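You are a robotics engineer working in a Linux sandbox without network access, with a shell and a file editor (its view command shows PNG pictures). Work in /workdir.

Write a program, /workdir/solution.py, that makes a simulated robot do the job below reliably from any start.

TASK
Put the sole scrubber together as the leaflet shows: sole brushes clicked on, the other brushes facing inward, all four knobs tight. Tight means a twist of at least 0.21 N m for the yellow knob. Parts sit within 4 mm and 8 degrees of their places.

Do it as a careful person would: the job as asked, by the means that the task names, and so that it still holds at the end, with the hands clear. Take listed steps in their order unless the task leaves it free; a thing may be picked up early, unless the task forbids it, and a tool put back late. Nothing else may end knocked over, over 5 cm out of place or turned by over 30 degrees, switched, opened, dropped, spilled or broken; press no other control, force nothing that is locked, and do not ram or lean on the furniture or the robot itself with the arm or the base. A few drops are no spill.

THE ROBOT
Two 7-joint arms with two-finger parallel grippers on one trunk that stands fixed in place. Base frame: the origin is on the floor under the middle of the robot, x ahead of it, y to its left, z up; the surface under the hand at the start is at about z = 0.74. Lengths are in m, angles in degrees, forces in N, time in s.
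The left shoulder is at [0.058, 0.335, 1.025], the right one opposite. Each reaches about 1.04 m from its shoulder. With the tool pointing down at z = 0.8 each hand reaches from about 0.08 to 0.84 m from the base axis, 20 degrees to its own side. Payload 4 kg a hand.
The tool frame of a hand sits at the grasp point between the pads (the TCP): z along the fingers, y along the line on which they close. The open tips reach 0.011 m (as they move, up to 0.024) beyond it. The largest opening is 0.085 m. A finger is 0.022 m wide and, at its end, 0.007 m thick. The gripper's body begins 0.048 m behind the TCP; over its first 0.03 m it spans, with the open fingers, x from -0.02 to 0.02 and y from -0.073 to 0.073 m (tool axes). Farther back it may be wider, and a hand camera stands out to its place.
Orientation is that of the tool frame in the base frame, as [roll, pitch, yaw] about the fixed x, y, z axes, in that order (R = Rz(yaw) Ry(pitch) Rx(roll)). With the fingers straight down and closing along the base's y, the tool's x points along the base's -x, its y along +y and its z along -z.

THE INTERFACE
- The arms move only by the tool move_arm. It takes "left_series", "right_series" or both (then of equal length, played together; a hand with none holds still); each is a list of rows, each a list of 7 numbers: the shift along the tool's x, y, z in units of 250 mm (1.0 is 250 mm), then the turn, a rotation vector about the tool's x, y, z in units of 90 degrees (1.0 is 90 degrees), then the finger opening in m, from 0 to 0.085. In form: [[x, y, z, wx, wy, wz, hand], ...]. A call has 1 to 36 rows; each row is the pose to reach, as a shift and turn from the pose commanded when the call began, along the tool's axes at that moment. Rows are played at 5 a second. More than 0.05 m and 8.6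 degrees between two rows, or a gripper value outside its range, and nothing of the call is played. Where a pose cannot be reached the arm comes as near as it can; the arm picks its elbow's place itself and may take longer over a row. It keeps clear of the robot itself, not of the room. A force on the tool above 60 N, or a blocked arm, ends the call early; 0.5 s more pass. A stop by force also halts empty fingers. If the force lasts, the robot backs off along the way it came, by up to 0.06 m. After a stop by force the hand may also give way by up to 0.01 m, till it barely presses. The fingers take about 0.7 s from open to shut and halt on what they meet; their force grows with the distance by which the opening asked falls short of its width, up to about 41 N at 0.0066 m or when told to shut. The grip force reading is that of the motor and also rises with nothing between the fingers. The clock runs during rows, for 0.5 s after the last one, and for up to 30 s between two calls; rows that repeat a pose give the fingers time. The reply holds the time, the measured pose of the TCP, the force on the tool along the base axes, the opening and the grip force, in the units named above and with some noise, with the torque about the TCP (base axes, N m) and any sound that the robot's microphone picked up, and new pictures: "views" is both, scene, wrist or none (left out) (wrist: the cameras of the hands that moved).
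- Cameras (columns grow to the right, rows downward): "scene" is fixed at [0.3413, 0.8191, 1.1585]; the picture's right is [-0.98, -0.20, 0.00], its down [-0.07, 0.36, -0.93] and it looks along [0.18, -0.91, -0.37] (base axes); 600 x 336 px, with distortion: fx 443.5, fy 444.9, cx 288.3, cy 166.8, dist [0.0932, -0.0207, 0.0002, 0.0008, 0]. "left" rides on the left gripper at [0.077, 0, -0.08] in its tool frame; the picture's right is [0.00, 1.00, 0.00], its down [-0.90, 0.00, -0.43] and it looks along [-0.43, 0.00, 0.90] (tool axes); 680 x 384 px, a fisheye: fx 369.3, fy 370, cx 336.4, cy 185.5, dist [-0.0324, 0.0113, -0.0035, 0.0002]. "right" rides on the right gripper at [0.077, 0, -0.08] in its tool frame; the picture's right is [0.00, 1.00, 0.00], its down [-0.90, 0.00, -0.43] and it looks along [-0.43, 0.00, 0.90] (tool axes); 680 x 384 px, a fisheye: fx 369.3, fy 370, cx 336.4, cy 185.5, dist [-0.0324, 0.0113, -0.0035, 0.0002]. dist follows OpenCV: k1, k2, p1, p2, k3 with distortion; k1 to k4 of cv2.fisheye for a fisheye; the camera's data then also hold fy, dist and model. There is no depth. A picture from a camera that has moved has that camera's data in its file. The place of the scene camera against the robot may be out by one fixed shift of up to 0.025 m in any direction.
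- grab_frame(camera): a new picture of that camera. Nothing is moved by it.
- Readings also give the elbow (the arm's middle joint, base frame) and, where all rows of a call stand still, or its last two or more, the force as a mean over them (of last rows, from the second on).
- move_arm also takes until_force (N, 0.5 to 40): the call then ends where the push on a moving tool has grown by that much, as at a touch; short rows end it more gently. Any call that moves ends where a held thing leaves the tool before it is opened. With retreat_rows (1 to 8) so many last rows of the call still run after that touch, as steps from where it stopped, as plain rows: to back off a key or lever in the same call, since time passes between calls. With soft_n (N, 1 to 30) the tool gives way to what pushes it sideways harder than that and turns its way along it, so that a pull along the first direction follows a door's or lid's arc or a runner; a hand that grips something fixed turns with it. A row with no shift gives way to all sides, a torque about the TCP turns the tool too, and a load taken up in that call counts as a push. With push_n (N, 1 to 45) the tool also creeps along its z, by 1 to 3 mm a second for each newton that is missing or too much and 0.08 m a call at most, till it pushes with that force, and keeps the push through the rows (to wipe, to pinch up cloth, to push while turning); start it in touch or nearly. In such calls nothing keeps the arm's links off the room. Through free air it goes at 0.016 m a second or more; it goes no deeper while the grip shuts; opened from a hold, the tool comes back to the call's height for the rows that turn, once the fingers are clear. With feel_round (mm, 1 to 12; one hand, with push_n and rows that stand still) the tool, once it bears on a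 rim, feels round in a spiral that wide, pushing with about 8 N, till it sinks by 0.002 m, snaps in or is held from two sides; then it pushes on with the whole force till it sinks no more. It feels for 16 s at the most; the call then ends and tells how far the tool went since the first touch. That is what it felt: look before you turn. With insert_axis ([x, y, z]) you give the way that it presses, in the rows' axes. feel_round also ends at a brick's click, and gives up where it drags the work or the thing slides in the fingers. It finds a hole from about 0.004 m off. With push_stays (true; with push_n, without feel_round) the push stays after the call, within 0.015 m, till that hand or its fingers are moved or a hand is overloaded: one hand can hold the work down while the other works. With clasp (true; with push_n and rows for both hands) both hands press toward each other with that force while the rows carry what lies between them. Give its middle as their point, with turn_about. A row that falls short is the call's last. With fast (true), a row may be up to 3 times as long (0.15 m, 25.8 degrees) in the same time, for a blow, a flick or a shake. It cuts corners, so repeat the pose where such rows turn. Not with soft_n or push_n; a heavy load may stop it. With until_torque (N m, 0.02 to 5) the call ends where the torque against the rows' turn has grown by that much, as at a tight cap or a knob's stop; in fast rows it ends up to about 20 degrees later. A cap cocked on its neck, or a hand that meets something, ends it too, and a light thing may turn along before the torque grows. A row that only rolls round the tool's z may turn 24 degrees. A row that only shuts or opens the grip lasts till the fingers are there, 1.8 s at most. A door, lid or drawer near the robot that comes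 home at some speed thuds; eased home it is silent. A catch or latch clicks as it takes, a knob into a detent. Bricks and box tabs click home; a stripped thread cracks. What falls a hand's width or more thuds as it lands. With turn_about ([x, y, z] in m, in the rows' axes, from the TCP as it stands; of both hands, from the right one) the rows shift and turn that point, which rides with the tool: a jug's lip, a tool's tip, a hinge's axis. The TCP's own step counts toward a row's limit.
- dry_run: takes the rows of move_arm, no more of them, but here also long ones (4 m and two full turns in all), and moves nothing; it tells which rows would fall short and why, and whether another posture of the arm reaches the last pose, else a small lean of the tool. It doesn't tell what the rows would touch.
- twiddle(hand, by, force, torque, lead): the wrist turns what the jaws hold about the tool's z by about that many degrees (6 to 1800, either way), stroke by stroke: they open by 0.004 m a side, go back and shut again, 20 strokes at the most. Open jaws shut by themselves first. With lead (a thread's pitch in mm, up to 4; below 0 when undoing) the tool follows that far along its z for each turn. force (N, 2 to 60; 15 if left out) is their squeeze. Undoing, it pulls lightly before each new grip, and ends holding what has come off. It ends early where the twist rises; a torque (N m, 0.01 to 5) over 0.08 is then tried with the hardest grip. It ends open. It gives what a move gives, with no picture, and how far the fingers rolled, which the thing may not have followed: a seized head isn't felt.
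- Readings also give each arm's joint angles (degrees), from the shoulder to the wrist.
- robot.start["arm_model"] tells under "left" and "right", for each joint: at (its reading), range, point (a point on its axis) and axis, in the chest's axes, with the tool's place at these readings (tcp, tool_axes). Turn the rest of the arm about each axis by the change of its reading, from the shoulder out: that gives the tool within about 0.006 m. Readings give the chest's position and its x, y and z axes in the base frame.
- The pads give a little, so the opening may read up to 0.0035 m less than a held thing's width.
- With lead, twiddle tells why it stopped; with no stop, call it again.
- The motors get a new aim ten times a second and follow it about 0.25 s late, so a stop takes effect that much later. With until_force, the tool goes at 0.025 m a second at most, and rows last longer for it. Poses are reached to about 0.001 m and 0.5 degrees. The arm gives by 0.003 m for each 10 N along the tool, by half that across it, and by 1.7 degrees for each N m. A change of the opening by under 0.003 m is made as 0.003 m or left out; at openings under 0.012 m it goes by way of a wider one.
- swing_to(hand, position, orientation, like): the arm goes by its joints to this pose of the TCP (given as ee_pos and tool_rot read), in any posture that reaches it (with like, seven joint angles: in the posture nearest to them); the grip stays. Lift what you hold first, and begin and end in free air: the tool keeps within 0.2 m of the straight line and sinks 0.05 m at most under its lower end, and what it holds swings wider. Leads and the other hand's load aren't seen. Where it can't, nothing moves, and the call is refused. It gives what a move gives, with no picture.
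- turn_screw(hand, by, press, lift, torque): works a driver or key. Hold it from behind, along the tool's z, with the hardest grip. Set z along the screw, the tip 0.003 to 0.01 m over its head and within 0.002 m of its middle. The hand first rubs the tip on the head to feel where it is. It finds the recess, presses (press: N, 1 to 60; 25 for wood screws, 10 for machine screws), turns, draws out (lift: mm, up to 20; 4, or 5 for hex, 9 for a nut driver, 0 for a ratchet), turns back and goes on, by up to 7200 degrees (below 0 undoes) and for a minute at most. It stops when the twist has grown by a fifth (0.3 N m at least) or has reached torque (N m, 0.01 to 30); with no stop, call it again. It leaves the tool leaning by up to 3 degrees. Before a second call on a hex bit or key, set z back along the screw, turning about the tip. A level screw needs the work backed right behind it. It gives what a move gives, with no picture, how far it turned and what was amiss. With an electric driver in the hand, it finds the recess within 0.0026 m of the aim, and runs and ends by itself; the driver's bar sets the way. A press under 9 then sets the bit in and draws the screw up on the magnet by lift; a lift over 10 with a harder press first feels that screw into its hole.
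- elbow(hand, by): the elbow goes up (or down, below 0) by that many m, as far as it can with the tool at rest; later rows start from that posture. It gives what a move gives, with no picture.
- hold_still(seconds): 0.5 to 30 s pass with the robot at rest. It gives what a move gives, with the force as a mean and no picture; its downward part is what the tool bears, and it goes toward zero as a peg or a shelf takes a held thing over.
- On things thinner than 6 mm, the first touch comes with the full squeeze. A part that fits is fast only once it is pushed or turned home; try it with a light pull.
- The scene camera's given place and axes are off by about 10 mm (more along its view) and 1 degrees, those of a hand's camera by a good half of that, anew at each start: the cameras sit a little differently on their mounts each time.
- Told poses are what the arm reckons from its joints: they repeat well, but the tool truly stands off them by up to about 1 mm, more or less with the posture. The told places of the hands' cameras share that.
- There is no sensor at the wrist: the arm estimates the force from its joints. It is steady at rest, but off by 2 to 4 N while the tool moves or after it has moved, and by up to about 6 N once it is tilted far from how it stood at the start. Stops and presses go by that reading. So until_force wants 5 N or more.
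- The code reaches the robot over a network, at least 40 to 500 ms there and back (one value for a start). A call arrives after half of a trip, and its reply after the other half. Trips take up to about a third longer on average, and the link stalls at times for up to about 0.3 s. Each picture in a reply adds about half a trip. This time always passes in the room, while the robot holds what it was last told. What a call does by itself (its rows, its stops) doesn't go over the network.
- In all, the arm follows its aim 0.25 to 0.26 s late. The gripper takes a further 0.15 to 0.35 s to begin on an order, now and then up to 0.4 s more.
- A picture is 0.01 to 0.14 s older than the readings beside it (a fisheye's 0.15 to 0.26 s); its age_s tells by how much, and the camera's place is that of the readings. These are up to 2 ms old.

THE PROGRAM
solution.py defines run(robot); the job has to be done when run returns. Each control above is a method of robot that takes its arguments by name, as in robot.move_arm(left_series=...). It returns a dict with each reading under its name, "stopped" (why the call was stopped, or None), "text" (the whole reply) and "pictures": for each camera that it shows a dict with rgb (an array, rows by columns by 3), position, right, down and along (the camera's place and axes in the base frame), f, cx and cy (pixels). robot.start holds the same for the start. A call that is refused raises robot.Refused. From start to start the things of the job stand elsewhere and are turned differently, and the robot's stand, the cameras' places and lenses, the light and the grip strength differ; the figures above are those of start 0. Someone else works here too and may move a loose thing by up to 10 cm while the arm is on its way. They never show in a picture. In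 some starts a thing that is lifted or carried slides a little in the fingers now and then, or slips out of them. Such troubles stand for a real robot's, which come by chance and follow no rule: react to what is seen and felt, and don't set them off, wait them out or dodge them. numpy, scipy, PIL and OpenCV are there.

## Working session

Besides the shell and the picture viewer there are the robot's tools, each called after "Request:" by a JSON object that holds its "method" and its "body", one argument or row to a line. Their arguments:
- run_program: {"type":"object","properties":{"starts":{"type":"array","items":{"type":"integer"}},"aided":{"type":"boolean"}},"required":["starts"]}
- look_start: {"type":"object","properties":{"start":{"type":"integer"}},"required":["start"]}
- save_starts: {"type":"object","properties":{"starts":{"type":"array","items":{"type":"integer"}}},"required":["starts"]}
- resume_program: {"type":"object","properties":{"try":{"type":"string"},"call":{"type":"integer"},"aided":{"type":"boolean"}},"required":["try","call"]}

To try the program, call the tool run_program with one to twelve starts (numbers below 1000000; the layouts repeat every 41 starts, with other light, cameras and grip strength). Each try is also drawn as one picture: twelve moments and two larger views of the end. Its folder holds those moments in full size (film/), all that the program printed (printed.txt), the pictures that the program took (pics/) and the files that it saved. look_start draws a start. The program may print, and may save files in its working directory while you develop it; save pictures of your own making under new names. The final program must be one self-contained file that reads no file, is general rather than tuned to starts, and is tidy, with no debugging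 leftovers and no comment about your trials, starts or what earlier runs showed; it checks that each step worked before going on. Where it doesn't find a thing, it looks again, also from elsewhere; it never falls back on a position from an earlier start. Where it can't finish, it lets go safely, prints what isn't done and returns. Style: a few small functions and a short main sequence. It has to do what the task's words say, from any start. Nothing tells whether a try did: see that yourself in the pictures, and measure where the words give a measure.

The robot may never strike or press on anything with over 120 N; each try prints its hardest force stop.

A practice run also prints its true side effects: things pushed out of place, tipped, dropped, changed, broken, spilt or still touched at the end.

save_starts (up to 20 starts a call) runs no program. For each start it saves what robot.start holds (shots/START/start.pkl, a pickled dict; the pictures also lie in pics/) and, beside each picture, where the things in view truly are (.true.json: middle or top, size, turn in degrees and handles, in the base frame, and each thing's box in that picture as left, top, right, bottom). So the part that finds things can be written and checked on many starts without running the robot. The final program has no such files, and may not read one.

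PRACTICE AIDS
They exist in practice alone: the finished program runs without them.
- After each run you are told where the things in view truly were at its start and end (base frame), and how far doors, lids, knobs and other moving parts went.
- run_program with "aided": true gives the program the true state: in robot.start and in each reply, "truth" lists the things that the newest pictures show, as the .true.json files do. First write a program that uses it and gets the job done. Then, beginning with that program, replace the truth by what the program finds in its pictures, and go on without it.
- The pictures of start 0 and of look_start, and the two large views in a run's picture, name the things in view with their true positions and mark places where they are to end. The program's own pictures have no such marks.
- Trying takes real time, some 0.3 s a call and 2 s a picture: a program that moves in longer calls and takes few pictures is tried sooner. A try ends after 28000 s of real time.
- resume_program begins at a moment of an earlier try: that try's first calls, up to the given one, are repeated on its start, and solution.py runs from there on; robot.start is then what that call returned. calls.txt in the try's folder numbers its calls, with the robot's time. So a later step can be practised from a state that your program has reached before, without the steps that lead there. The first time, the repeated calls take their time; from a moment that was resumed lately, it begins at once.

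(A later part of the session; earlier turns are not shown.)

```bash
cd /workdir && cat src/d_arm.py src/e_plan.py
```

```text
# ---------------------------------------------------------------- the arms

class Arm:
    UPPER, FORE, HAND, STRETCH, BEND = 0.421, 0.314, 0.31, 0.722, 112

    def __init__(self, robot, side, mishaps):
        self.robot, self.side, self.sign = robot, side, 1 if side == 'left' else -1
        self.shoulder = np.array([0.06, 0.335 * self.sign, 1.025])
        self.lens, self.opening, self.parked, self.heard = Lens(), WIDEST, False, ''
        self.part = self.grip = self.hold = None      # what it holds, by which grip, and how that lies in the tool
        self.mishaps = mishaps      # poses at which either arm failed to pick up or to mount something
        self.note(robot.start)

    def note(self, reply):
        turn = Rotation.from_euler('xyz', reply[self.side + '_tool_rot'], degrees=True).as_matrix()
        self.tool, self.width = pose(reply[self.side + '_ee_pos'], turn), reply[self.side + '_grip_width']
        self.heard += ' '.join(line for line in reply['text'].splitlines() if line.startswith('heard'))
        if self.part:
            self.part.frame = self.tool @ self.hold

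    def call(self, control, **arguments):
        """Runs a control, makes sure that a held part is still there, and returns why it stopped early, if it did."""
        reply = getattr(self.robot, control)(**arguments)
        self.note(reply)
        self.parked, stopped = False, reply['stopped'] or ''
        if self.part and ('left the tool' in stopped or not self.squeezing):
            kind, self.part = self.part.kind, None
            raise Trouble(f'the {kind} slipped out of the fingers')
        return stopped

    @property
    def squeezing(self):
        return self.width > self.opening + 0.0025

    def wrist(self, tool):
        return tool[:3, 3] - self.HAND * tool[:3, 2] - self.shoulder

    def joints(self, tool):
        """The joint angles for a pose, with the elbow up."""
        x, y, z = wrist = self.wrist(tool)
        a, b, c = self.UPPER, self.FORE, norm(wrist)
        bearing, elbow = np.arctan2(y, x), np.arccos(np.clip((c * c - a * a - b * b) / (2 * a * b), -1, 1))
        lean = np.arccos(z / c) - np.arctan2(b * np.sin(elbow), a + b * np.cos(elbow))
        rest = (rot(UP, np.degrees(bearing)) @ rot(Y, np.degrees(lean + elbow))).T @ tool[:3, :3]
        return np.degrees([-self.sign * bearing, lean, 0, elbow, self.sign * np.arctan2(rest[1, 2], rest[0, 2]),
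                           np.arccos(np.clip(rest[2, 2], -1, 1)), self.sign * np.arctan2(-rest[2, 1], rest[2, 0])])

    def leeway(self, tool):
        """How many degrees the joints have to spare at a pose."""
        elbow, roll, bend, twist = np.abs(self.joints(tool)[3:])
        return min(elbow - 21, 140 - elbow, 150 - roll, bend - 15, self.BEND - bend, (165 - twist) / 2)

    def strain(self, tool):
        """Near 0 for an easy pose, 1 at the edge of what the arm can do, and infinite beyond."""
        room = self.leeway(tool) if norm(self.wrist(tool)) < self.STRETCH else 0
        return 1 / (1 + room / 10) if room > 0 else np.inf

    def doubt(self, tool):
        """A cost if a grip has failed at about this pose, which is infinite after the second time."""
        count = sum(gap(tool, other) < 0.007 and turn_between(tool, other) < 8 for other in self.mishaps)
        return 3 * count if count < 2 else np.inf

    def gripper(self):
        return hand(self.tool, self.width)

    def look(self):
        return View(self.robot.grab_frame(camera=self.side)['pictures'][self.side], self.lens, self.gripper())

    def follow(self, poses, **options):
        """Plays poses of the tool as rows."""
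        steps = inv(self.tool) @ np.array(poses)
        turns = Rotation.from_matrix(steps[:, :3, :3]).as_rotvec(degrees=True)
        rows = np.c_[steps[:, :3, 3] / 0.25, turns / 90, np.full(len(steps), self.opening)]
        return self.call('move_arm', **{self.side + '_series': rows.tolist()}, **options)

    def line(self, goal, stride):
        count = int(min(34, max(gap(self.tool, goal) / stride, turn_between(self.tool, goal) / 6))) + 1
        return [between(self.tool, goal, share) for share in np.arange(1, count + 1) / count] + [goal]

    def move(self, goal, stride=0.025):
        """Goes straight to a pose through free air, and once more if it ends beside it."""
        for _ in range(2):
            stopped = self.follow(self.line(goal, stride))
            require(not stopped, f'the {self.side} arm was {stopped}')
            if gap(self.tool, goal) < 0.003:
                break
        require(gap(self.tool, goal) < 0.01, f'the {self.side} arm fell short')

    def feel(self, goal, force=6, stride=0.004):
        """Goes slowly toward a pose, and tells whether it touched something on the way."""
        return bool(self.follow(self.line(goal, stride), until_force=force))

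    def press(self, force, **options):
        """Pushes straight down."""
        return self.follow([self.tool] * 4, push_n=force, insert_axis=(-self.tool[2, :3]).tolist(), **options)

    def fingers(self, opening):
        self.opening = float(np.clip(opening, 0, WIDEST))
        self.follow([self.tool])

    def spread(self, opening):
        if abs(self.opening - opening) > 0.002:
            self.fingers(opening)

    def swings_to(self, tool):
        """Goes to a pose by its joints, and tells whether it found a way."""
        angles = Rotation.from_matrix(tool[:3, :3]).as_euler('xyz', degrees=True)
        try:
            stopped = self.call('swing_to', hand=self.side, position=tool[:3, 3].tolist(), orientation=angles.tolist(),
                                like=self.joints(tool).tolist())
        except self.robot.Refused:
            return False
        require(not stopped, f'the swing of the {self.side} arm was {stopped}')
        return True

    def swing(self, tool):
        """Goes to a pose by its joints; failing that by way of an easy pose, and if need be straight from there."""
        if not self.swings_to(tool):
            require(self.swings_to(pose((0.52, 0.2 * self.sign, 1.06), down(0))), f'the {self.side} arm finds no way')
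            if not self.swings_to(tool):
                self.move(tool)

    def lowest(self, tool):
        """The height of the lowest point of the hand, and of what it carries, at a pose."""
        things = [hand(tool, self.width)] + ([Part(self.part.kind, tool @ self.hold)] if self.part else [])
        return min(thing.corners[:, 2].min() for thing in things)

    def above(self, tool, height):
        """The pose raised till all that the hand carries is that high; drawn in and straightened if the arm needs it."""
        tool = shifted(tool, UP * max(height - self.lowest(tool), 0))
        wrist = self.wrist(tool)
        excess = norm(wrist[:2]) - np.sqrt((self.STRETCH - 0.0005) ** 2 - wrist[2] ** 2)
        tool = shifted(tool, -unit(wrist * (1, 1, 0)) * max(excess, 0))
        if self.joints(tool)[5] > self.BEND + 1 and tilt(tool) < 175:
            return self.above(turned(tool, np.cross(UP, tool[:3, 2]), 3, tool[:3, 3]), height)
        return tool

    def rise(self, height=CARRY):
        goal = self.above(self.tool, height)
        if goal[2, 3] - self.tool[2, 3] > 0.003:
            self.move(goal)

    def level_way(self, goal):
        """The stops of a way to a pose that keeps above the posts: straight, or turning another way round."""
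        halfway = between(self.tool, goal, 0.5)
        detours = [self.above(turned(halfway, UP, turn, halfway[:3, 3]), CARRY) for turn in (0, 180, 90, -90)]
        for stops in [[goal]] + [[detour, goal] for detour in detours]:
            steps = [between(a, b, share) for a, b in zip([self.tool, *stops], stops) for share in np.linspace(0.05, 1, 20)]
            if all(self.leeway(step) > -2 and self.lowest(step) > HOVER + 0.005 for step in steps):
                return stops
        return []

    def travel(self, tool):
        """Goes up and over to above a pose; a part is carried gently and no higher than need be, if the joints allow it."""
        self.rise()
        stops = self.level_way(self.above(tool, CARRY)) if self.part else []
        for stop in stops:
            self.move(stop)
        if not stops:
            self.rise(TRANSIT)
            self.swing(self.above(tool, TRANSIT))

    def park(self):
        if not self.parked:
            self.travel(pose((0.36, 0.5 * self.sign, 1.1), down(30 * self.sign)))
            self.parked = True

    def reach_for(self, part, grip):
        goal = part.frame @ grip.frame
        if self.feel(goal) and gap(self.tool, goal) > 0.002:
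            self.feel(goal, 8, 0.002)
        require(gap(self.tool, goal) < 0.005, f'the fingers met something by the {part.kind}')

    def grasp(self, part, grip):
        self.fingers(grip.width - 0.012)
        if abs(self.width - grip.width) > (0.004 if grip.use == 'mount' else 0.008):
            self.fingers(grip.opening)
            raise Trouble(f'the fingers did not close on the {part.kind} as they should')
        hold = inv(grip.frame)
        hold[2, 3] = (inv(self.tool) @ part.frame)[2, 3]
        self.part, self.grip, self.hold = part, grip, grip.squaring @ hold

    def let_go(self, room=0.009):
        self.part = None
        self.fingers(self.width + room)


# ---------------------------------------------------------------- planning

Way = namedtuple('Way', 'cost arm grip frame')      # an arm has a grip on a part that is at a frame
Route = namedtuple('Route', 'cost pick put')


def cheapest(choices):
    return min((choice for choice in choices if choice and choice[0] < np.inf), key=lambda choice: choice[0], default=None)


def without(things, *parts):
    return [thing for thing in things if thing not in parts]


def points_near(place, things):
    """Points on the things that a hand at that place could meet."""
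    points = np.vstack([np.zeros((0, 3))] + [thing.skin for thing in things])
    return points[(norm(points - place, axis=1) < 0.22) & (points[:, 2] > TABLE + 0.002)]


def crowding(tool, opening, points):
    """A cost that grows as a hand that comes to a pose nears the points, and is infinite if it meets them or the table."""
    gripper = hand(tool, opening)
    if gripper.corners[:, 2].min() < TABLE:
        return np.inf
    room = min(gripper.distance(points), 0.02)
    if room > 0.0005 and tilt(tool) < 175:
        room = min(room, hand(backed(tool, 0.055), opening).distance(points))
    return 0.008 / (room + 0.004) if room > 0.0005 else np.inf


def ways(arms, part, grips, things):
    """The easiest way for each arm and grip to hold a part among the things, and to lift it clear."""
    points, frames = points_near(part.middle, without(things, part)), twins(part.kind, part.frame)
    rise = UP * (HOVER - part.corners[:, 2].min())
    for grip, arm in product(grips, arms):
        tools = [(frame @ grip.frame, frame) for frame in frames if tilt(frame @ grip.frame) > STEEPEST]
        strains = [(arm.strain(shifted(tool, rise)), tool, frame) for tool, frame in tools]
        best = Way(np.inf, arm, grip, None)
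        for strain, tool, frame in sorted(strains, key=lambda entry: entry[0]):
            if grip.cost + strain + 0.5 < best.cost and arm.strain(tool) < np.inf:
                cost = grip.cost + strain + crowding(tool, grip.opening, points) + arm.doubt(tool)
                best = cheapest([best, Way(cost, arm, grip, frame)]) or best
        if best.cost < np.inf:
            yield best


def seat_ways(arms, seat, base, things):
    """The ways to put a part into its seat; a knob has to be held from straight above."""
    grips = [grip for grip in pinches(seat.kind, 0) if seat.kind != KNOB or tilt(grip.frame) > 179]
    return ways(arms, Part(seat.kind, base.frame @ seat.frame), grips, things)


def pick_ways(arms, part, things):
    return ways(arms, part, grips_on(part), things)


def same_hand(picks, puts):
    """The cheapest route by one arm with one grip."""
    return cheapest(Route(pick.cost + put.cost, pick, put) for pick, put in product(picks, puts)
                    if pick.arm is put.arm and pick.grip is put.grip)


def meeting(giver, given, taker, taken):
    """The cost and the pose of a part in mid-air where one arm can take it from the other by these grips."""
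    first, second = given[:3, 2], taken[:3, 2]
    across, below = unit(first - second), unit(first + second)
    choices = []
    for yaw, lean, x in product((0, 20, -20), (0, 20, 40), (0.5, 0.56)):
        turn = rot(UP, yaw) @ rot(Y, -lean) @ np.c_[-Y * giver.sign, -UP, X * giver.sign]
        frame = pose((x, 0, 0.99), turn @ np.c_[across, below, np.cross(across, below)].T)
        cost = giver.strain(frame @ given) + taker.strain(frame @ taken) + taker.strain(backed(frame @ taken, 0.13))
        choices.append((cost, frame))
    return cheapest(choices) or (np.inf, None)


def two_hands(picks, puts):
    """The cheapest route with a pick by one arm and a put by the other, with room for both hands on the part."""
    best = Route(np.inf, None, None)
    for pick, put in sorted(product(picks, puts), key=lambda pair: pair[0].cost + pair[1].cost):
        given, taken, cost = pick.grip, put.grip, pick.cost + put.cost
        if pick.arm is not put.arm and cost + 2 < best.cost and -0.9 < given.frame[:3, 2] @ taken.frame[:3, 2] < 0.6:
            room = hand(taken.frame, taken.opening).distance(hand(given.frame, given.opening).skin)
            if room > 0.006:
                cost += 0.02 / room + meeting(pick.arm, given.frame, put.arm, taken.frame)[0]
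                best = cheapest([best, Route(cost, pick, put)]) or best
    return cheapest([best])


def route(picks, puts):
    """The cheapest route by one hand or, for a brush that has toppled, by two."""
    return same_hand(picks, puts) or two_hands([pick for pick in picks if pick.grip.use == 'pass'], puts)


def overhang(part, area):
    """How far a part stands out of the patch between two corners."""
    return np.abs(part.corners[:, :2] - np.clip(part.corners[:, :2], *area)).max()


def free_places(area, kind, turn, things, margin):
    """Parts of a kind on bare spots between two corners of the bench, those before the robot's middle first."""
    for spot in sorted(plane(*area, 0.02, TABLE).reshape(-1, 3), key=lambda spot: norm(spot[:2] - (0.5, 0))):
        points = points_near(spot, things)
        if norm(points[:, :2] - spot[:2], axis=1).min(initial=1) > margin + 0.012:
            for yaw in range(0, PERIOD.get(kind, 360) if turn is UPRIGHT else 360, 30):
                part = resting(kind, rot(UP, yaw) @ turn, spot)
                if overhang(part, area) < 0.015 and part.distance(points) > margin:
                    yield part


def handy(arms, part, things, puts):
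    """Whether a part can be mounted from where it lies or, if it is a small one that has toppled, be stood up."""
    picks = list(pick_ways(arms, part, things))
    if part.kind in (KNOB, SLEEVE) and toppled(part):
        return any(tilt(pick.grip.frame) > STEEPEST for pick in picks)
    return bool(route(picks, puts))


def removal(bench, kind, picks, base, shunned=()):
    """A bare place and a route to it by one of the picks; it keeps clear of the scrubber with its base at that pose."""
    seats, things = [seat for seat in bench.unfilled if seat.kind == kind], [*bench.things, base, *shunned]
    finished = things + [Part(seat.kind, base.frame @ seat.frame) for seat in bench.unfilled]
    earlier = [base] + [Part(seat.kind, base.frame @ seat.frame) for seat in takewhile(lambda seat: seat.kind != kind, LEAFLET)]
    puts = [way for seat in seats for way in seat_ways(bench.arms, seat, base, earlier)]
    for choosy, rest, margin in product((True, False), RESTS[kind], (0.04, 0.022, 0.012)):
        frames = twins(kind, pose(turn=rest.turn))
        fitting = [pick for pick in picks if any(tilt(frame @ pick.grip.frame) > STEEPEST for frame in frames)][:8]
        for place in islice(free_places(bench.area, kind, rest.turn, finished, margin), 150 if fitting else 0):
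            best = cheapest(same_hand([pick], ways([pick.arm], place, [pick.grip], things)) for pick in fitting)
            if best and (not choosy or handy(bench.arms, place, finished, puts)):
                return place, best
    return None, None


def within_reach(arms, base):
    """Whether the arms can get at the seats that are hardest to reach, with the base at that pose."""
    return all(any(seat_ways(arms, seat, base, [])) for seat in reversed(LEAFLET) if seat.kind in (KNOB, TOE))


def ahead_of(base, shift, things):
    """The things that the base would come too near if it were shifted so."""
    moved = Part(BASE, shifted(base.frame, shift))
    return [thing for thing in things if moved.distance(thing.skin) < min(0.012, base.distance(thing.skin) - 0.002)]


def base_shift(bench):
    """A shift of the base that brings all its seats well within reach, short and with little in its way."""
    def bother(shift):
        weights = [{KNOB: 0.03, SLEEVE: 0.03}.get(part.kind, 0.08) for part in ahead_of(bench.base, shift, bench.loose)]
        return norm(shift * (1, 1.5, 1)) + sum(weights)

    shifts = [np.array([x, y, 0]) / 100 for x in range(-12, 0) for y in range(-6, 7)]
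    for shift in sorted(shifts, key=bother):
        if not ahead_of(bench.base, shift, bench.holders):
            if within_reach(bench.arms, Part(BASE, shifted(bench.base.frame, shift + X * 0.008))):
                return shift
    raise Trouble('the base cannot be brought within reach')


def choose(bench):
    """A route, part and seat for the leaflet's next step, out of the pairing of parts and seats that is cheapest in all."""
    kind, things = bench.unfilled[0].kind, bench.things
    picks = {part: list(pick_ways(bench.arms, part, things)) for part in bench.loose if part.kind == kind}
    require(picks, f'a {kind} is not in sight')
    puts = [(seat, list(seat_ways(bench.arms, seat, bench.base, things))) for seat in bench.unfilled if seat.kind == kind]
    table = [[(route(found, fitting), part, seat) for seat, fitting in puts] for part, found in picks.items()]
    pairings = [[row[column] for row, column in zip(table, order) if row[column][0]]
                for order in permutations(range(len(puts)), len(picks))]
    best = min(pairings, key=lambda pairing: (-len(pairing), sum(choice[0].cost for choice in pairing)))
    return min(best, key=lambda choice: choice[0].cost, default=None)


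def in_the_way(bench, part, seat):
    """Another part that lies in the seat, or that could no longer be gripped with the seat filled."""
    things, filled = without(bench.things, part), bench.seated(seat)
    for other in without(bench.loose, part):
        room = filled.distance(other.skin)
        if room < 0.15 and any(pick_ways(bench.arms, other, things)):
            if room < 0.003 or not any(pick_ways(bench.arms, other, things + [filled])):
                return other


def neighbours(bench, part):
    """The loose parts next to a part; a toe brush that stands is best left alone."""
    others = [other for other in without(bench.loose, part) if other.kind != TOE or toppled(other)]
    return sorted(others, key=lambda other: part.distance(other.skin))[:3]


def first_to_move(bench, parts):
    """One of these parts that can be gripped or, if all are hemmed in, the first of the neighbours that have to go."""
    for count, part in product((0, 1, 2), parts):
        for gone in permutations(neighbours(bench, part), count):
            order = [*gone, part]
            if all(any(pick_ways(bench.arms, thing, without(bench.things, *order[:turn]))) for turn, thing in enumerate(order)):
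                return order[0]


def slides(bench, part):
    """The shifts by which a part could slide over the bench without running into anything."""
    points = points_near(part.middle, without(bench.things, part))
    room, edge = min(part.distance(points), 0.004) - 0.001, max(overhang(part, bench.area), 0.015)
    for bearing in range(0, 360, 30):
        for length in (0.008, 0.016, 0.024, 0.032, 0.045, 0.06):
            moved = Part(part.kind, shifted(part.frame, rot(UP, bearing) @ X * length))
            if moved.distance(points) < room or overhang(moved, bench.area) > edge:
                break
            yield moved


def slide_ways(bench, part, moved):
    """The ways for the shut fingertips to stay on top of a part while it slides: their cost, arm and first pose."""
    points, shift = points_near(part.middle, without(bench.things, part)), moved.middle - part.middle
    top = [*part.middle[:2], part.corners[:, 2].max()]
    for yaw, pitch, arm in product(range(0, 360, 45), (0, 20, 40), bench.arms):
        first = backed(pose(top, down(yaw, pitch)), finger_reach(0))
        cost = arm.strain(shifted(first, UP * 0.1)) + arm.strain(shifted(first, shift)) + pitch / 10
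        if cost < np.inf:
            yield cost + crowding(shifted(first, UP * 0.003), 0, points) + crowding(shifted(first, shift), 0, points), arm, first


def best_slide(bench, parts):
    """The slide of one of these parts, or of its neighbour, that lets the fingers at one of them best."""
    choices = []
    for slid in {*parts, *(other for part in parts for other in neighbours(bench, part)[:1])}:
        for moved in slides(bench, slid):
            things, wanted = without(bench.things, slid) + [moved], [moved if part is slid else part for part in parts]
            after = cheapest(pick for part in wanted for pick in pick_ways(bench.arms, part, things))
            choices += [(after.cost, slid, moved)] if after else []
    for _, slid, moved in sorted(choices, key=lambda choice: choice[0]):
        way = cheapest(slide_ways(bench, slid, moved))
        if way:
            return slid, moved.middle - slid.middle, *way[1:]
    raise Trouble(f'the {parts[0].kind} cannot be gripped where it is')
```

```bash
cd /workdir && cat src/f_bench.py
```

```text
# ---------------------------------------------------------------- the bench

# Where the left hand takes its pictures of the bench (x, y, z, yaw, pitch); the right hand mirrors it.
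OVERVIEWS = [(0.47, 0.25, 1.06, 0, 25), (0.66, 0.25, 1.06, 0, 25), (0.62, 0.04, 1.0, -90, 20), (0.56, 0, 1.02, 75, 10)]
CLOSE_UPS = [(0.42, 0.08, 0.97, 0, 25), (0.44, 0.36, 0.97, 0, 25), (0.66, 0.38, 0.97, 0, 25), (0.64, 0.1, 0.97, 0, 25)]


class Bench:
    """The arms, and what is known of the things before them."""

    def __init__(self, robot):
        mishaps = []
        self.arms = [Arm(robot, side, mishaps) for side in ('left', 'right')]
        self.base = self.area = None      # area: two corners of the patch on which the parts lay
        self.holders, self.loose, self.filled = [], [], []
        self.begun = None      # the seat to which a part was brought without the step being finished

    @property
    def unfilled(self):
        return [seat for seat in LEAFLET if not any(seat is other for other in self.filled)]

    @property
    def things(self):
        return [self.base, *self.holders, *self.loose, *map(self.seated, self.filled)]

    def missing(self, kind):
        return sum(seat.kind == kind for seat in self.unfilled) - sum(part.kind == kind for part in self.loose)

    def seated(self, seat):
        return Part(seat.kind, self.base.frame @ seat.frame)

    def other(self, arm):
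        return self.arms[arm is self.arms[0]]

    def send(self, arm, tool):
        """Takes one arm high above a pose, with the other out of its way."""
        self.other(arm).park()
        arm.travel(tool)

    def look_from(self, arm, tool):
        self.send(arm, tool)
        return arm.look()

    def check(self, part, views, reaches=(14, 9, 5, 3)):
        """Fits a part to new views, in which it has to be about where it was thought to be."""
        others = self.things + [arm.part for arm in self.arms if arm.part]
        require(correct(part, views, others, reaches) or toppled(part), f'the {part.kind} is not where it was')


def survey(bench, stations):
    for arm in bench.arms:
        arm.spread(WIDEST)
    return [bench.look_from(arm, pose((x, y * arm.sign, z), down(yaw * arm.sign, pitch)))
            for arm in bench.arms for x, y, z, yaw, pitch in stations]


def locate_base(bench, views):
    rough = next(sightings(BASE, RESTS[BASE][0], views, WHOLE_BENCH), None)
    require(rough, 'the base is not in sight')
    if bench.area is None:
        for arm in bench.arms:
            bench.base = calibrate(arm.lens, [view for view in views if view.lens is arm.lens], rough)
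    else:
        quarters = [rough.frame @ pose(turn=rot(UP, turn)) for turn in (0, 90, 180, 270)]
        turn = min(quarters, key=lambda frame: turn_between(frame, bench.base.frame))
        trials = [Part(BASE, frame) for frame in (bench.base.frame, turn)]
        for bench.base in trials:
            fit([bench.base], views, bench.things, (24, 14, 9, 5, 3))
        bench.base = max(trials, key=lambda base: base.match)
    require(bench.base.match > 0.45, 'the base is not in full sight')


def find_holder(bench, views):
    """The toe brush's holder: under that brush if it stands there, or else anywhere on the bench."""
    under = [Part(HOLDER, shifted(part.frame, UP * (TABLE - part.frame[2, 3])))
             for part in bench.loose if part.kind == TOE and tilt(part.frame) < 12]
    fit(under, views, bench.things, (4, 3))
    shown = [holder for holder in under if holder.match > 0.4]
    return shown or find(HOLDER, 1, views, bench.things, RESTS[HOLDER], [WHOLE_BENCH])


def locate_parts(bench, views, thorough):
    """Finds the parts that are still loose and tells whether all are there; only a thorough search minds every rest."""
    bench.loose = []
    locate_base(bench, views)
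    plate = bench.base.corners[:, :2]
    raised = [Patch(floor, plate.min(0) - 0.03, plate.max(0) + 0.03) for floor in FLOORS[1:]]
    for kind in (SIDE, TOE, KNOB, BLACK, CREAM, SLEEVE):
        rests = RESTS[kind] if thorough or kind == TOE else RESTS[kind][:1]
        bench.loose += find(kind, bench.missing(kind), views, bench.things, rests, [WHOLE_BENCH, *raised * thorough])
    bench.holders = bench.holders or find_holder(bench, views)
    return len(bench.loose) == len(bench.unfilled)


def refine(bench, views):
    """Sharpens the lenses on the parts with clean edges, and then all poses."""
    crisp = [bench.base] + [part for part in bench.loose if part.kind in (KNOB, SLEEVE, SIDE) and tilt(part.frame) < 1]
    for arm in bench.arms if bench.area is None else []:
        fit(crisp, [view for view in views if view.lens is arm.lens], bench.things, (4, 3), arm.lens)
    fit([bench.base, *bench.loose], views, bench.things, (4, 3))


def study_toe_brush(bench, views):
    """A toe brush that lies on its bristles hides them from above, so it is looked at from both sides."""
    for toe in [part for part in bench.loose if part.kind == TOE and tilt(part.frame) > 12]:
        for arm in bench.arms:
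            turns = [rot(UP, arm.sign * bearing) for bearing in (90, 70, 110, 50, 130)]
            tools = [pose(toe.middle + turn @ (0.24, 0, 0.2), turn @ down(0, -20)) for turn in turns]
            views = views + [bench.look_from(arm, tool) for tool in [tool for tool in tools if arm.strain(tool) < 0.7][:1]]
        bench.loose.remove(toe)
        patches = [Patch(floor, toe.middle - 0.1, toe.middle + 0.1) for floor in FLOORS[FLOORS < toe.middle[2] - 0.012]]
        bench.loose += find(TOE, 1, views, bench.things, RESTS[TOE], patches) or [toe]


def take_stock(bench):
    """Looks the bench over; from nearer as well if a part is missing, or if it is not the first time."""
    views = survey(bench, OVERVIEWS)
    if bench.area is not None or not locate_parts(bench, views, thorough=False):
        views += survey(bench, CLOSE_UPS)
        locate_parts(bench, views, thorough=True)
    refine(bench, views)
    study_toe_brush(bench, views)
    if bench.area is None:
        middles = np.array([thing.middle[:2] for thing in bench.things])
        bench.area = np.maximum(middles.min(0), (0, -0.36)), np.minimum(middles.max(0) + (0.03, 0.02), (0.73, 0.36))
```

```bash
cd /workdir && cat src/g_job.py
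```

```text
# ---------------------------------------------------------------- handling

def approach(bench, arm, part, grip):
    """Brings the open fingers close before a grip on a part, correcting the part's pose by sight."""
    arm.spread(grip.opening)
    overview = bench.look_from(arm, backed(part.frame @ grip.frame, 0.055))
    bench.check(part, [overview])
    arm.move(arm.above(backed(part.frame @ grip.frame, 0.055), HOVER))
    arm.move(backed(part.frame @ grip.frame, 0.055))
    bench.check(part, [overview, arm.look()], (8, 5, 3))
    arm.move(backed(part.frame @ grip.frame, 0.04))


def straddle(arm, toe, grip):
    """Gets the fingers over the toe brush's whole length: one pushes its foot while the other comes down past its head."""
    def stage(push, lean, height):
        tool = turned(shifted(grip.frame, Y * 0.004), -X, lean, Y * (TOE_BACK - 0.005))
        return toe.frame @ shifted(tool, (0, height, push))

    arm.move(stage(-0.005, 10, 0.015))
    require(not arm.feel(stage(-0.005, 10, 0)), 'a finger landed on something by the toe brush')
    arm.move(stage(0.003, 10, 0), 0.002)
    arm.follow([stage(0.003 * (1 + share), 10 * (1 - share), 0) for share in np.linspace(0.05, 1, 20)], until_force=15)
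    arm.feel(stage(0.006, 0, -0.004), 15)


def pick(bench, part, way):
    arm, grip, part.frame = way.arm, way.grip, way.frame
    bench.loose.remove(part)
    arm.mishaps.append(part.frame @ grip.frame)
    approach(bench, arm, part, grip)
    if grip.width == WIDEST:
        straddle(arm, part, grip)
    else:
        arm.reach_for(part, grip)
    arm.grasp(part, grip)
    arm.mishaps.pop()
    arm.rise()


def check_in_hand(bench, arm, view):
    """Notes it if a view from the side shows that the held part has slid or pivoted between the pads."""
    part, seen = arm.part, Part(arm.part.kind, arm.part.frame)
    correct(seen, [view], bench.things + [arm.gripper()], (40, 30, 20, 12, 7, 4, 3), ways_of(arm.tool, [0, 2, 4]))
    if norm(seen.middle - part.middle) > 0.0025 or turn_between(seen.frame, part.frame) > 1.5:
        part.frame, arm.hold = seen.frame, inv(arm.tool) @ seen.frame


def show(bench, arm):
    """Holds a brush before the other hand's camera, to see how it lies between the pads."""
    if arm.part.kind not in (KNOB, SLEEVE):
        viewer = bench.other(arm)
        bench.send(arm, pose((0.58, 0.03 * arm.sign, 0.99), rot(X, -22 * arm.sign) @ down(0)))
        viewer.swing(backed(pose(arm.part.middle, rot(X, 45 * arm.sign) @ down(0)), 0.19))
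        check_in_hand(bench, arm, viewer.look())


def take_over(taker, giver, grip):
    """Closes in on the part in the other hand, correcting its place by sight, and grips it."""
    part, views = giver.part, []
    for distance in (0.11, 0.055):
        taker.move(backed(part.frame @ grip.frame, distance))
        views.append(taker.look())
        correct(part, views, [giver.gripper()], (14, 9, 5, 3), ways_of(taker.tool, [0, 1]))
    taker.move(backed(part.frame @ grip.frame, 0.04))
    taker.reach_for(part, grip)
    taker.grasp(part, grip)


def hand_over(bench, giver, put):
    """Passes the held part to the other arm in mid-air."""
    taker, grip = put.arm, put.grip
    show(bench, giver)
    frame = meeting(giver, inv(giver.hold), taker, grip.frame)[1]
    require(frame is not None, f'the hands cannot meet on the {giver.part.kind}')
    beside = shifted(backed(frame @ grip.frame, 0.13), Y * taker.sign * 0.1)
    bench.send(giver, frame @ inv(giver.hold))
    taker.spread(grip.opening)
    taker.swing(beside)
    try:
        take_over(taker, giver, grip)
    except Trouble:
        taker.move(backed(taker.tool, 0.05))
        taker.move(beside)
        raise
    giver.let_go(0.014)
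    giver.move(backed(giver.tool, 0.05), 0.005)
    giver.move(shifted(backed(giver.tool, 0.05), Y * giver.sign * 0.1))


def put_down(bench, arm, base, shunned=()):
    """Lowers the held part onto a handy place, clear of the scrubber with its base at that pose, and lets go."""
    show(bench, arm)
    holds = [Way(cost, arm, arm.grip._replace(frame=backed(inv(arm.hold), slack)), None) for cost, slack in ((0, 0), (5, 0.01))]
    place, best = removal(bench, arm.part.kind, holds, base, shunned)
    require(best, f'there is no room to put the {arm.part.kind} down')
    goal = best.put.frame @ inv(arm.hold)
    bench.send(arm, goal)
    arm.move(arm.above(goal, HOVER))
    arm.move(shifted(goal, UP * 0.04))
    arm.feel(shifted(goal, -UP * 0.012))
    landed = gap(arm.tool, goal) < 0.01
    arm.let_go(0.012)
    arm.move(backed(arm.tool, 0.03), 0.01)
    arm.rise()
    require(landed, f'the {place.kind} did not come down as it should')
    bench.loose.append(place)
    return place


def relocate(bench, part, base):
    """Carries a part to a better place, and tells whether there is one."""
    picks = sorted(pick_ways(bench.arms, part, bench.things), key=lambda way: way.cost)
    former = Part(part.kind, part.frame)
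    best = removal(bench, part.kind, picks, base, [former])[1]
    if best:
        pick(bench, part, best.pick)
        if toppled(put_down(bench, best.pick.arm, base, [former])):
            take_stock(bench)
    return bool(best)


def slide(bench, part, shift, arm, tool):
    """Lays the shut fingertips on a part, slides it along, and looks where it has got to."""
    arm.spread(0)
    bench.send(arm, tool)
    arm.move(arm.above(tool, HOVER))
    arm.move(shifted(tool, UP * 0.02))
    if arm.feel(shifted(tool, -UP * 0.025), stride=0.002):
        arm.follow(arm.line(shifted(arm.tool, shift + unit(shift) * 0.003), 0.002), push_n=7)
    arm.move(shifted(arm.tool, UP * 0.03), 0.01)
    take_stock(bench)


def make_room(bench, parts, base):
    """Moves one of these parts elsewhere, or else what keeps the fingers off it."""
    part = first_to_move(bench, parts)
    if not (part and relocate(bench, part, base)):
        slide(bench, *best_slide(bench, parts))


def base_grips(bench, shift):
    """Grips to draw the base by: on the middle stud of its near end or, once that is covered, on the brush there."""
    if bench.filled:
        return [grip._replace(frame=LEAFLET[0].frame @ grip.frame) for grip in pinches(CREAM, 0)]
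    stud = min(np.array(STUDS) / 1000, key=lambda stud: carry(bench.base.frame, (*stud, 0))[0])
    frames = [pose((*stud, 0.0395), down(yaw)) for yaw in (0, 90, 180, 270)]
    return [Grip(frame, 0.008, 0.03, 3 - 3 * abs((bench.base.frame @ frame)[:3, 1] @ unit(shift)), 'mount')
            for frame in frames]


def drag_base(bench, shift):
    base, handle = bench.base, Part(BASE, bench.base.frame)
    way = cheapest(ways(bench.arms, handle, base_grips(bench, shift), bench.things))
    require(way, 'the base cannot be gripped')
    arm, grip = way.arm, way.grip
    approach(bench, arm, base, grip)
    arm.reach_for(base, grip)
    arm.grasp(handle, grip)
    start, arm.part = arm.tool, None
    arm.feel(shifted(start, shift), 38)
    arm.feel(shifted(start, shift + unit(shift) * 0.004), 38)
    base.frame = shifted(base.frame, (arm.tool - start)[:3, 3] * (1, 1, 0))
    arm.let_go(0.02)
    arm.rise(TRANSIT)
    bench.check(base, [arm.look()], (30, 20, 12, 7, 4, 3))


def bring_base_near(bench):
    """The knobs can only be turned from straight above, so a base that stands too far off is drawn nearer."""
    for _ in range(12):
        if within_reach(bench.arms, bench.base):
            return
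        shift = base_shift(bench)
        ahead = ahead_of(bench.base, shift, bench.loose)
        if ahead:
            make_room(bench, ahead, Part(BASE, shifted(bench.base.frame, shift)))
        else:
            drag_base(bench, shift)
    raise Trouble('the base is still out of reach')


# ---------------------------------------------------------------- assembling

def on_post(arm):
    """Whether the held knob has hardly any play from side to side, as on its post; it ends in the middle of that play."""
    start, stops = arm.tool, []
    for side in (0.009, -0.009):
        arm.feel(shifted(start, start[:3, 0] * side), stride=0.002)
        stops.append(arm.tool[:3, 3])
    arm.move(pose(np.mean(stops, 0), start[:3, :3]), 0.002)
    return norm(stops[0] - stops[1]) < 0.0017 and tilt(arm.tool) > 175


def click_on(arm, goal):
    """Presses the held sole brush onto its studs, feeling round for them if need be; tells whether it clicked."""
    arm.heard = ''
    for options in ({}, {'feel_round': 5}, {}):
        arm.feel(lowered(arm.tool, goal))
        arm.press(30, **options)
        if 'snap' in arm.heard:
            return True
    return False


def lowered(tool, goal):
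    """The pose straight below the tool, a little deeper than the goal."""
    return shifted(tool, UP * (goal[2, 3] - 0.01 - tool[2, 3]))


def slide_on(arm, goal):
    """Lowers the held part onto its posts or into its slot, feeling round where it catches; tells whether it is home."""
    kind, hopeful = arm.part.kind, True
    touched = arm.feel(shifted(arm.tool, -UP * 0.016), stride=0.001)
    for searches_left in (2, 1, 0):
        touched, height = touched or arm.feel(lowered(arm.tool, goal)), arm.tool[2, 3]
        if not touched or norm((arm.tool - goal)[:2, 3]) > 0.009 or turn_between(arm.tool, goal) > 6:
            break
        if height - goal[2, 3] < {TOE: 0.006, SLEEVE: 0.025}.get(kind, 0.011) and (kind != KNOB or on_post(arm)):
            return True
        if not (searches_left and hopeful):
            break
        touched, hopeful = False, arm.press(8, feel_round=4) or arm.tool[2, 3] < height - 0.005
    return kind == KNOB and arm.feel(shifted(arm.tool, UP * 0.012), 12, 0.002)      # a light pull: has its thread taken?


def tighten(arm, height):
    """Runs the knob in the fingers down its thread till the twist is well over what counts as tight.

    The thread is some six turns long, so a stop that comes much sooner is tried again with a fresh grip."""
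    start, arm.part = np.r_[arm.tool[:2, 3], height], None
    for turns in range(1, 11):
        arm.heard = ''
        stopped = arm.call('twiddle', hand=arm.side, by=360, force=15, torque=0.45, lead=LEAD * 1000)
        arm.opening = arm.width
        if 'torque asked for' in stopped and turns >= 5:
            return
        require('thud' not in arm.heard, 'a knob came off its post')
        arm.feel(pose(start - UP * LEAD * min(turns, 5), down(heading(arm.tool))), stride=0.002)
    raise Trouble('a knob does not get tight')


def finish_step(bench, seat, arm):
    """Lets go of a part in its seat; a knob is tightened first, and a brush that does not click is looked at."""
    if seat.kind == KNOB:
        tighten(arm, (bench.seated(seat).frame @ arm.grip.frame)[2, 3])
    else:
        arm.let_go()
    if seat.kind in (TOE, SIDE):
        arm.move(backed(arm.tool, 0.06), 0.01)
        seen = bench.seated(seat)
        fit([seen], [arm.look()], bench.things, (20, 14, 9, 5, 3), freedom=ways_of(seen.frame, [0, 1, 3, 5]))
        miss = norm(seen.corners - bench.seated(seat).corners, axis=1).max()
        require(seen.match > 0.3 and miss < 0.011, f'the {seat.kind} is not where it should be')
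    bench.filled.append(seat)
    bench.begun = None
    arm.rise()


def mount(bench, seat, way):
    """Takes the held part to its seat, lines it up by sight and puts it in."""
    arm, place = way.arm, inv(bench.base.frame) @ way.frame

    def goal(height=0.0):
        tool = bench.base.frame @ place @ inv(arm.hold)
        room = hand(tool, arm.width).distance(points_near(tool[:3, 3], bench.things))
        require(room > -0.002, f'the {seat.kind} has slid too far between the pads')
        return shifted(tool, UP * height)

    for attempt in range(4):
        if attempt or seat.kind == TOE:
            show(bench, arm)
        bench.send(arm, goal())
        arm.rise(TRANSIT if seat.kind in (TOE, SIDE) else CARRY)      # these two hide much of the base from near
        overview = arm.look()
        bench.check(bench.base, [overview])
        bench.begun = seat
        arm.move(arm.above(goal(), HOVER))
        arm.move(goal(seat.slide + 0.014))
        correct(bench.base, [overview, arm.look()], bench.things + [arm.part], (8, 5, 3))
        arm.move(goal(seat.slide + 0.01))
        if (click_on if seat.kind in (CREAM, BLACK) else slide_on)(arm, goal()):
            return finish_step(bench, seat, arm)
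        arm.move(shifted(arm.tool, UP * (goal(seat.slide + 0.014) - arm.tool)[2, 3]), 0.01)
    raise Trouble(f'the {seat.kind} does not go into its place')


def deliver(bench, part, seat, plan):
    """Picks a part up and mounts it; a way to its seat that leaves the part in the hand is noted as a mishap."""
    pick(bench, part, plan.pick)
    try:
        if plan.put.arm is not plan.pick.arm:
            hand_over(bench, plan.pick.arm, plan.put)
        mount(bench, seat, plan.put)
    finally:
        if any(arm.part for arm in bench.arms):
            plan.put.arm.mishaps.append(plan.put.frame @ plan.put.grip.frame)


def resume_step(bench):
    """A part that has gone missing by its seat may be in it: it is felt for there, and its step is finished."""
    seat, bench.begun = bench.begun, None
    way = seat and bench.missing(seat.kind) and cheapest(seat_ways(bench.arms, seat, bench.base, bench.things))
    if way:
        arm, part, tool = way.arm, Part(seat.kind, way.frame), way.frame @ way.grip.frame
        arm.spread(way.grip.opening)
        bench.send(arm, tool)
        arm.move(arm.above(tool, HOVER + 0.02))
        arm.reach_for(part, way.grip)
        arm.grasp(part, way.grip)
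        bench.begun = seat
        if seat.kind in (KNOB, SLEEVE):
            finish_step(bench, seat, arm)
        else:
            mount(bench, seat, way)


def fill_next_seat(bench):
    """Does the leaflet's next step, after moving what hinders it."""
    for _ in range(6):
        best, part, seat = choose(bench) or (None, None, bench.unfilled[0])
        hindrance = in_the_way(bench, part, seat)
        if best and not hindrance:
            return deliver(bench, part, seat, best)
        make_room(bench, [hindrance] if hindrance else [part for part in bench.loose if part.kind == seat.kind], bench.base)
    raise Trouble(f'there is no way to bring a {seat.kind} to its place')


def free_hands(bench):
    """Takes the hands up, and puts down whatever they hold."""
    for arm in bench.arms:
        if arm.squeezing and not arm.part:
            arm.let_go(0.012)
        arm.rise()
    for arm in bench.arms:
        if arm.part:
            put_down(bench, arm, bench.base)


def assemble(bench):
    free_hands(bench)
    take_stock(bench)
    resume_step(bench)
    bring_base_near(bench)
    while bench.unfilled:
        fill_next_seat(bench)


def clear_off(bench):
    free_hands(bench)
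    for arm in bench.arms:
        arm.park()


def persist(robot, bench, work, attempts):
    """Does some work, and begins it anew from where things stand whenever a step does not work out."""
    for _ in range(attempts):
        try:
            return work(bench)
        except (Trouble, robot.Refused, ValueError, cv2.error) as trouble:
            print(trouble)


def run(robot):
    bench = Bench(robot)
    persist(robot, bench, assemble, ATTEMPTS)
    persist(robot, bench, clear_off, 3)
    print('Not done: ' + ', '.join(seat.kind for seat in bench.unfilled) if bench.unfilled else 'The scrubber is together.')
```

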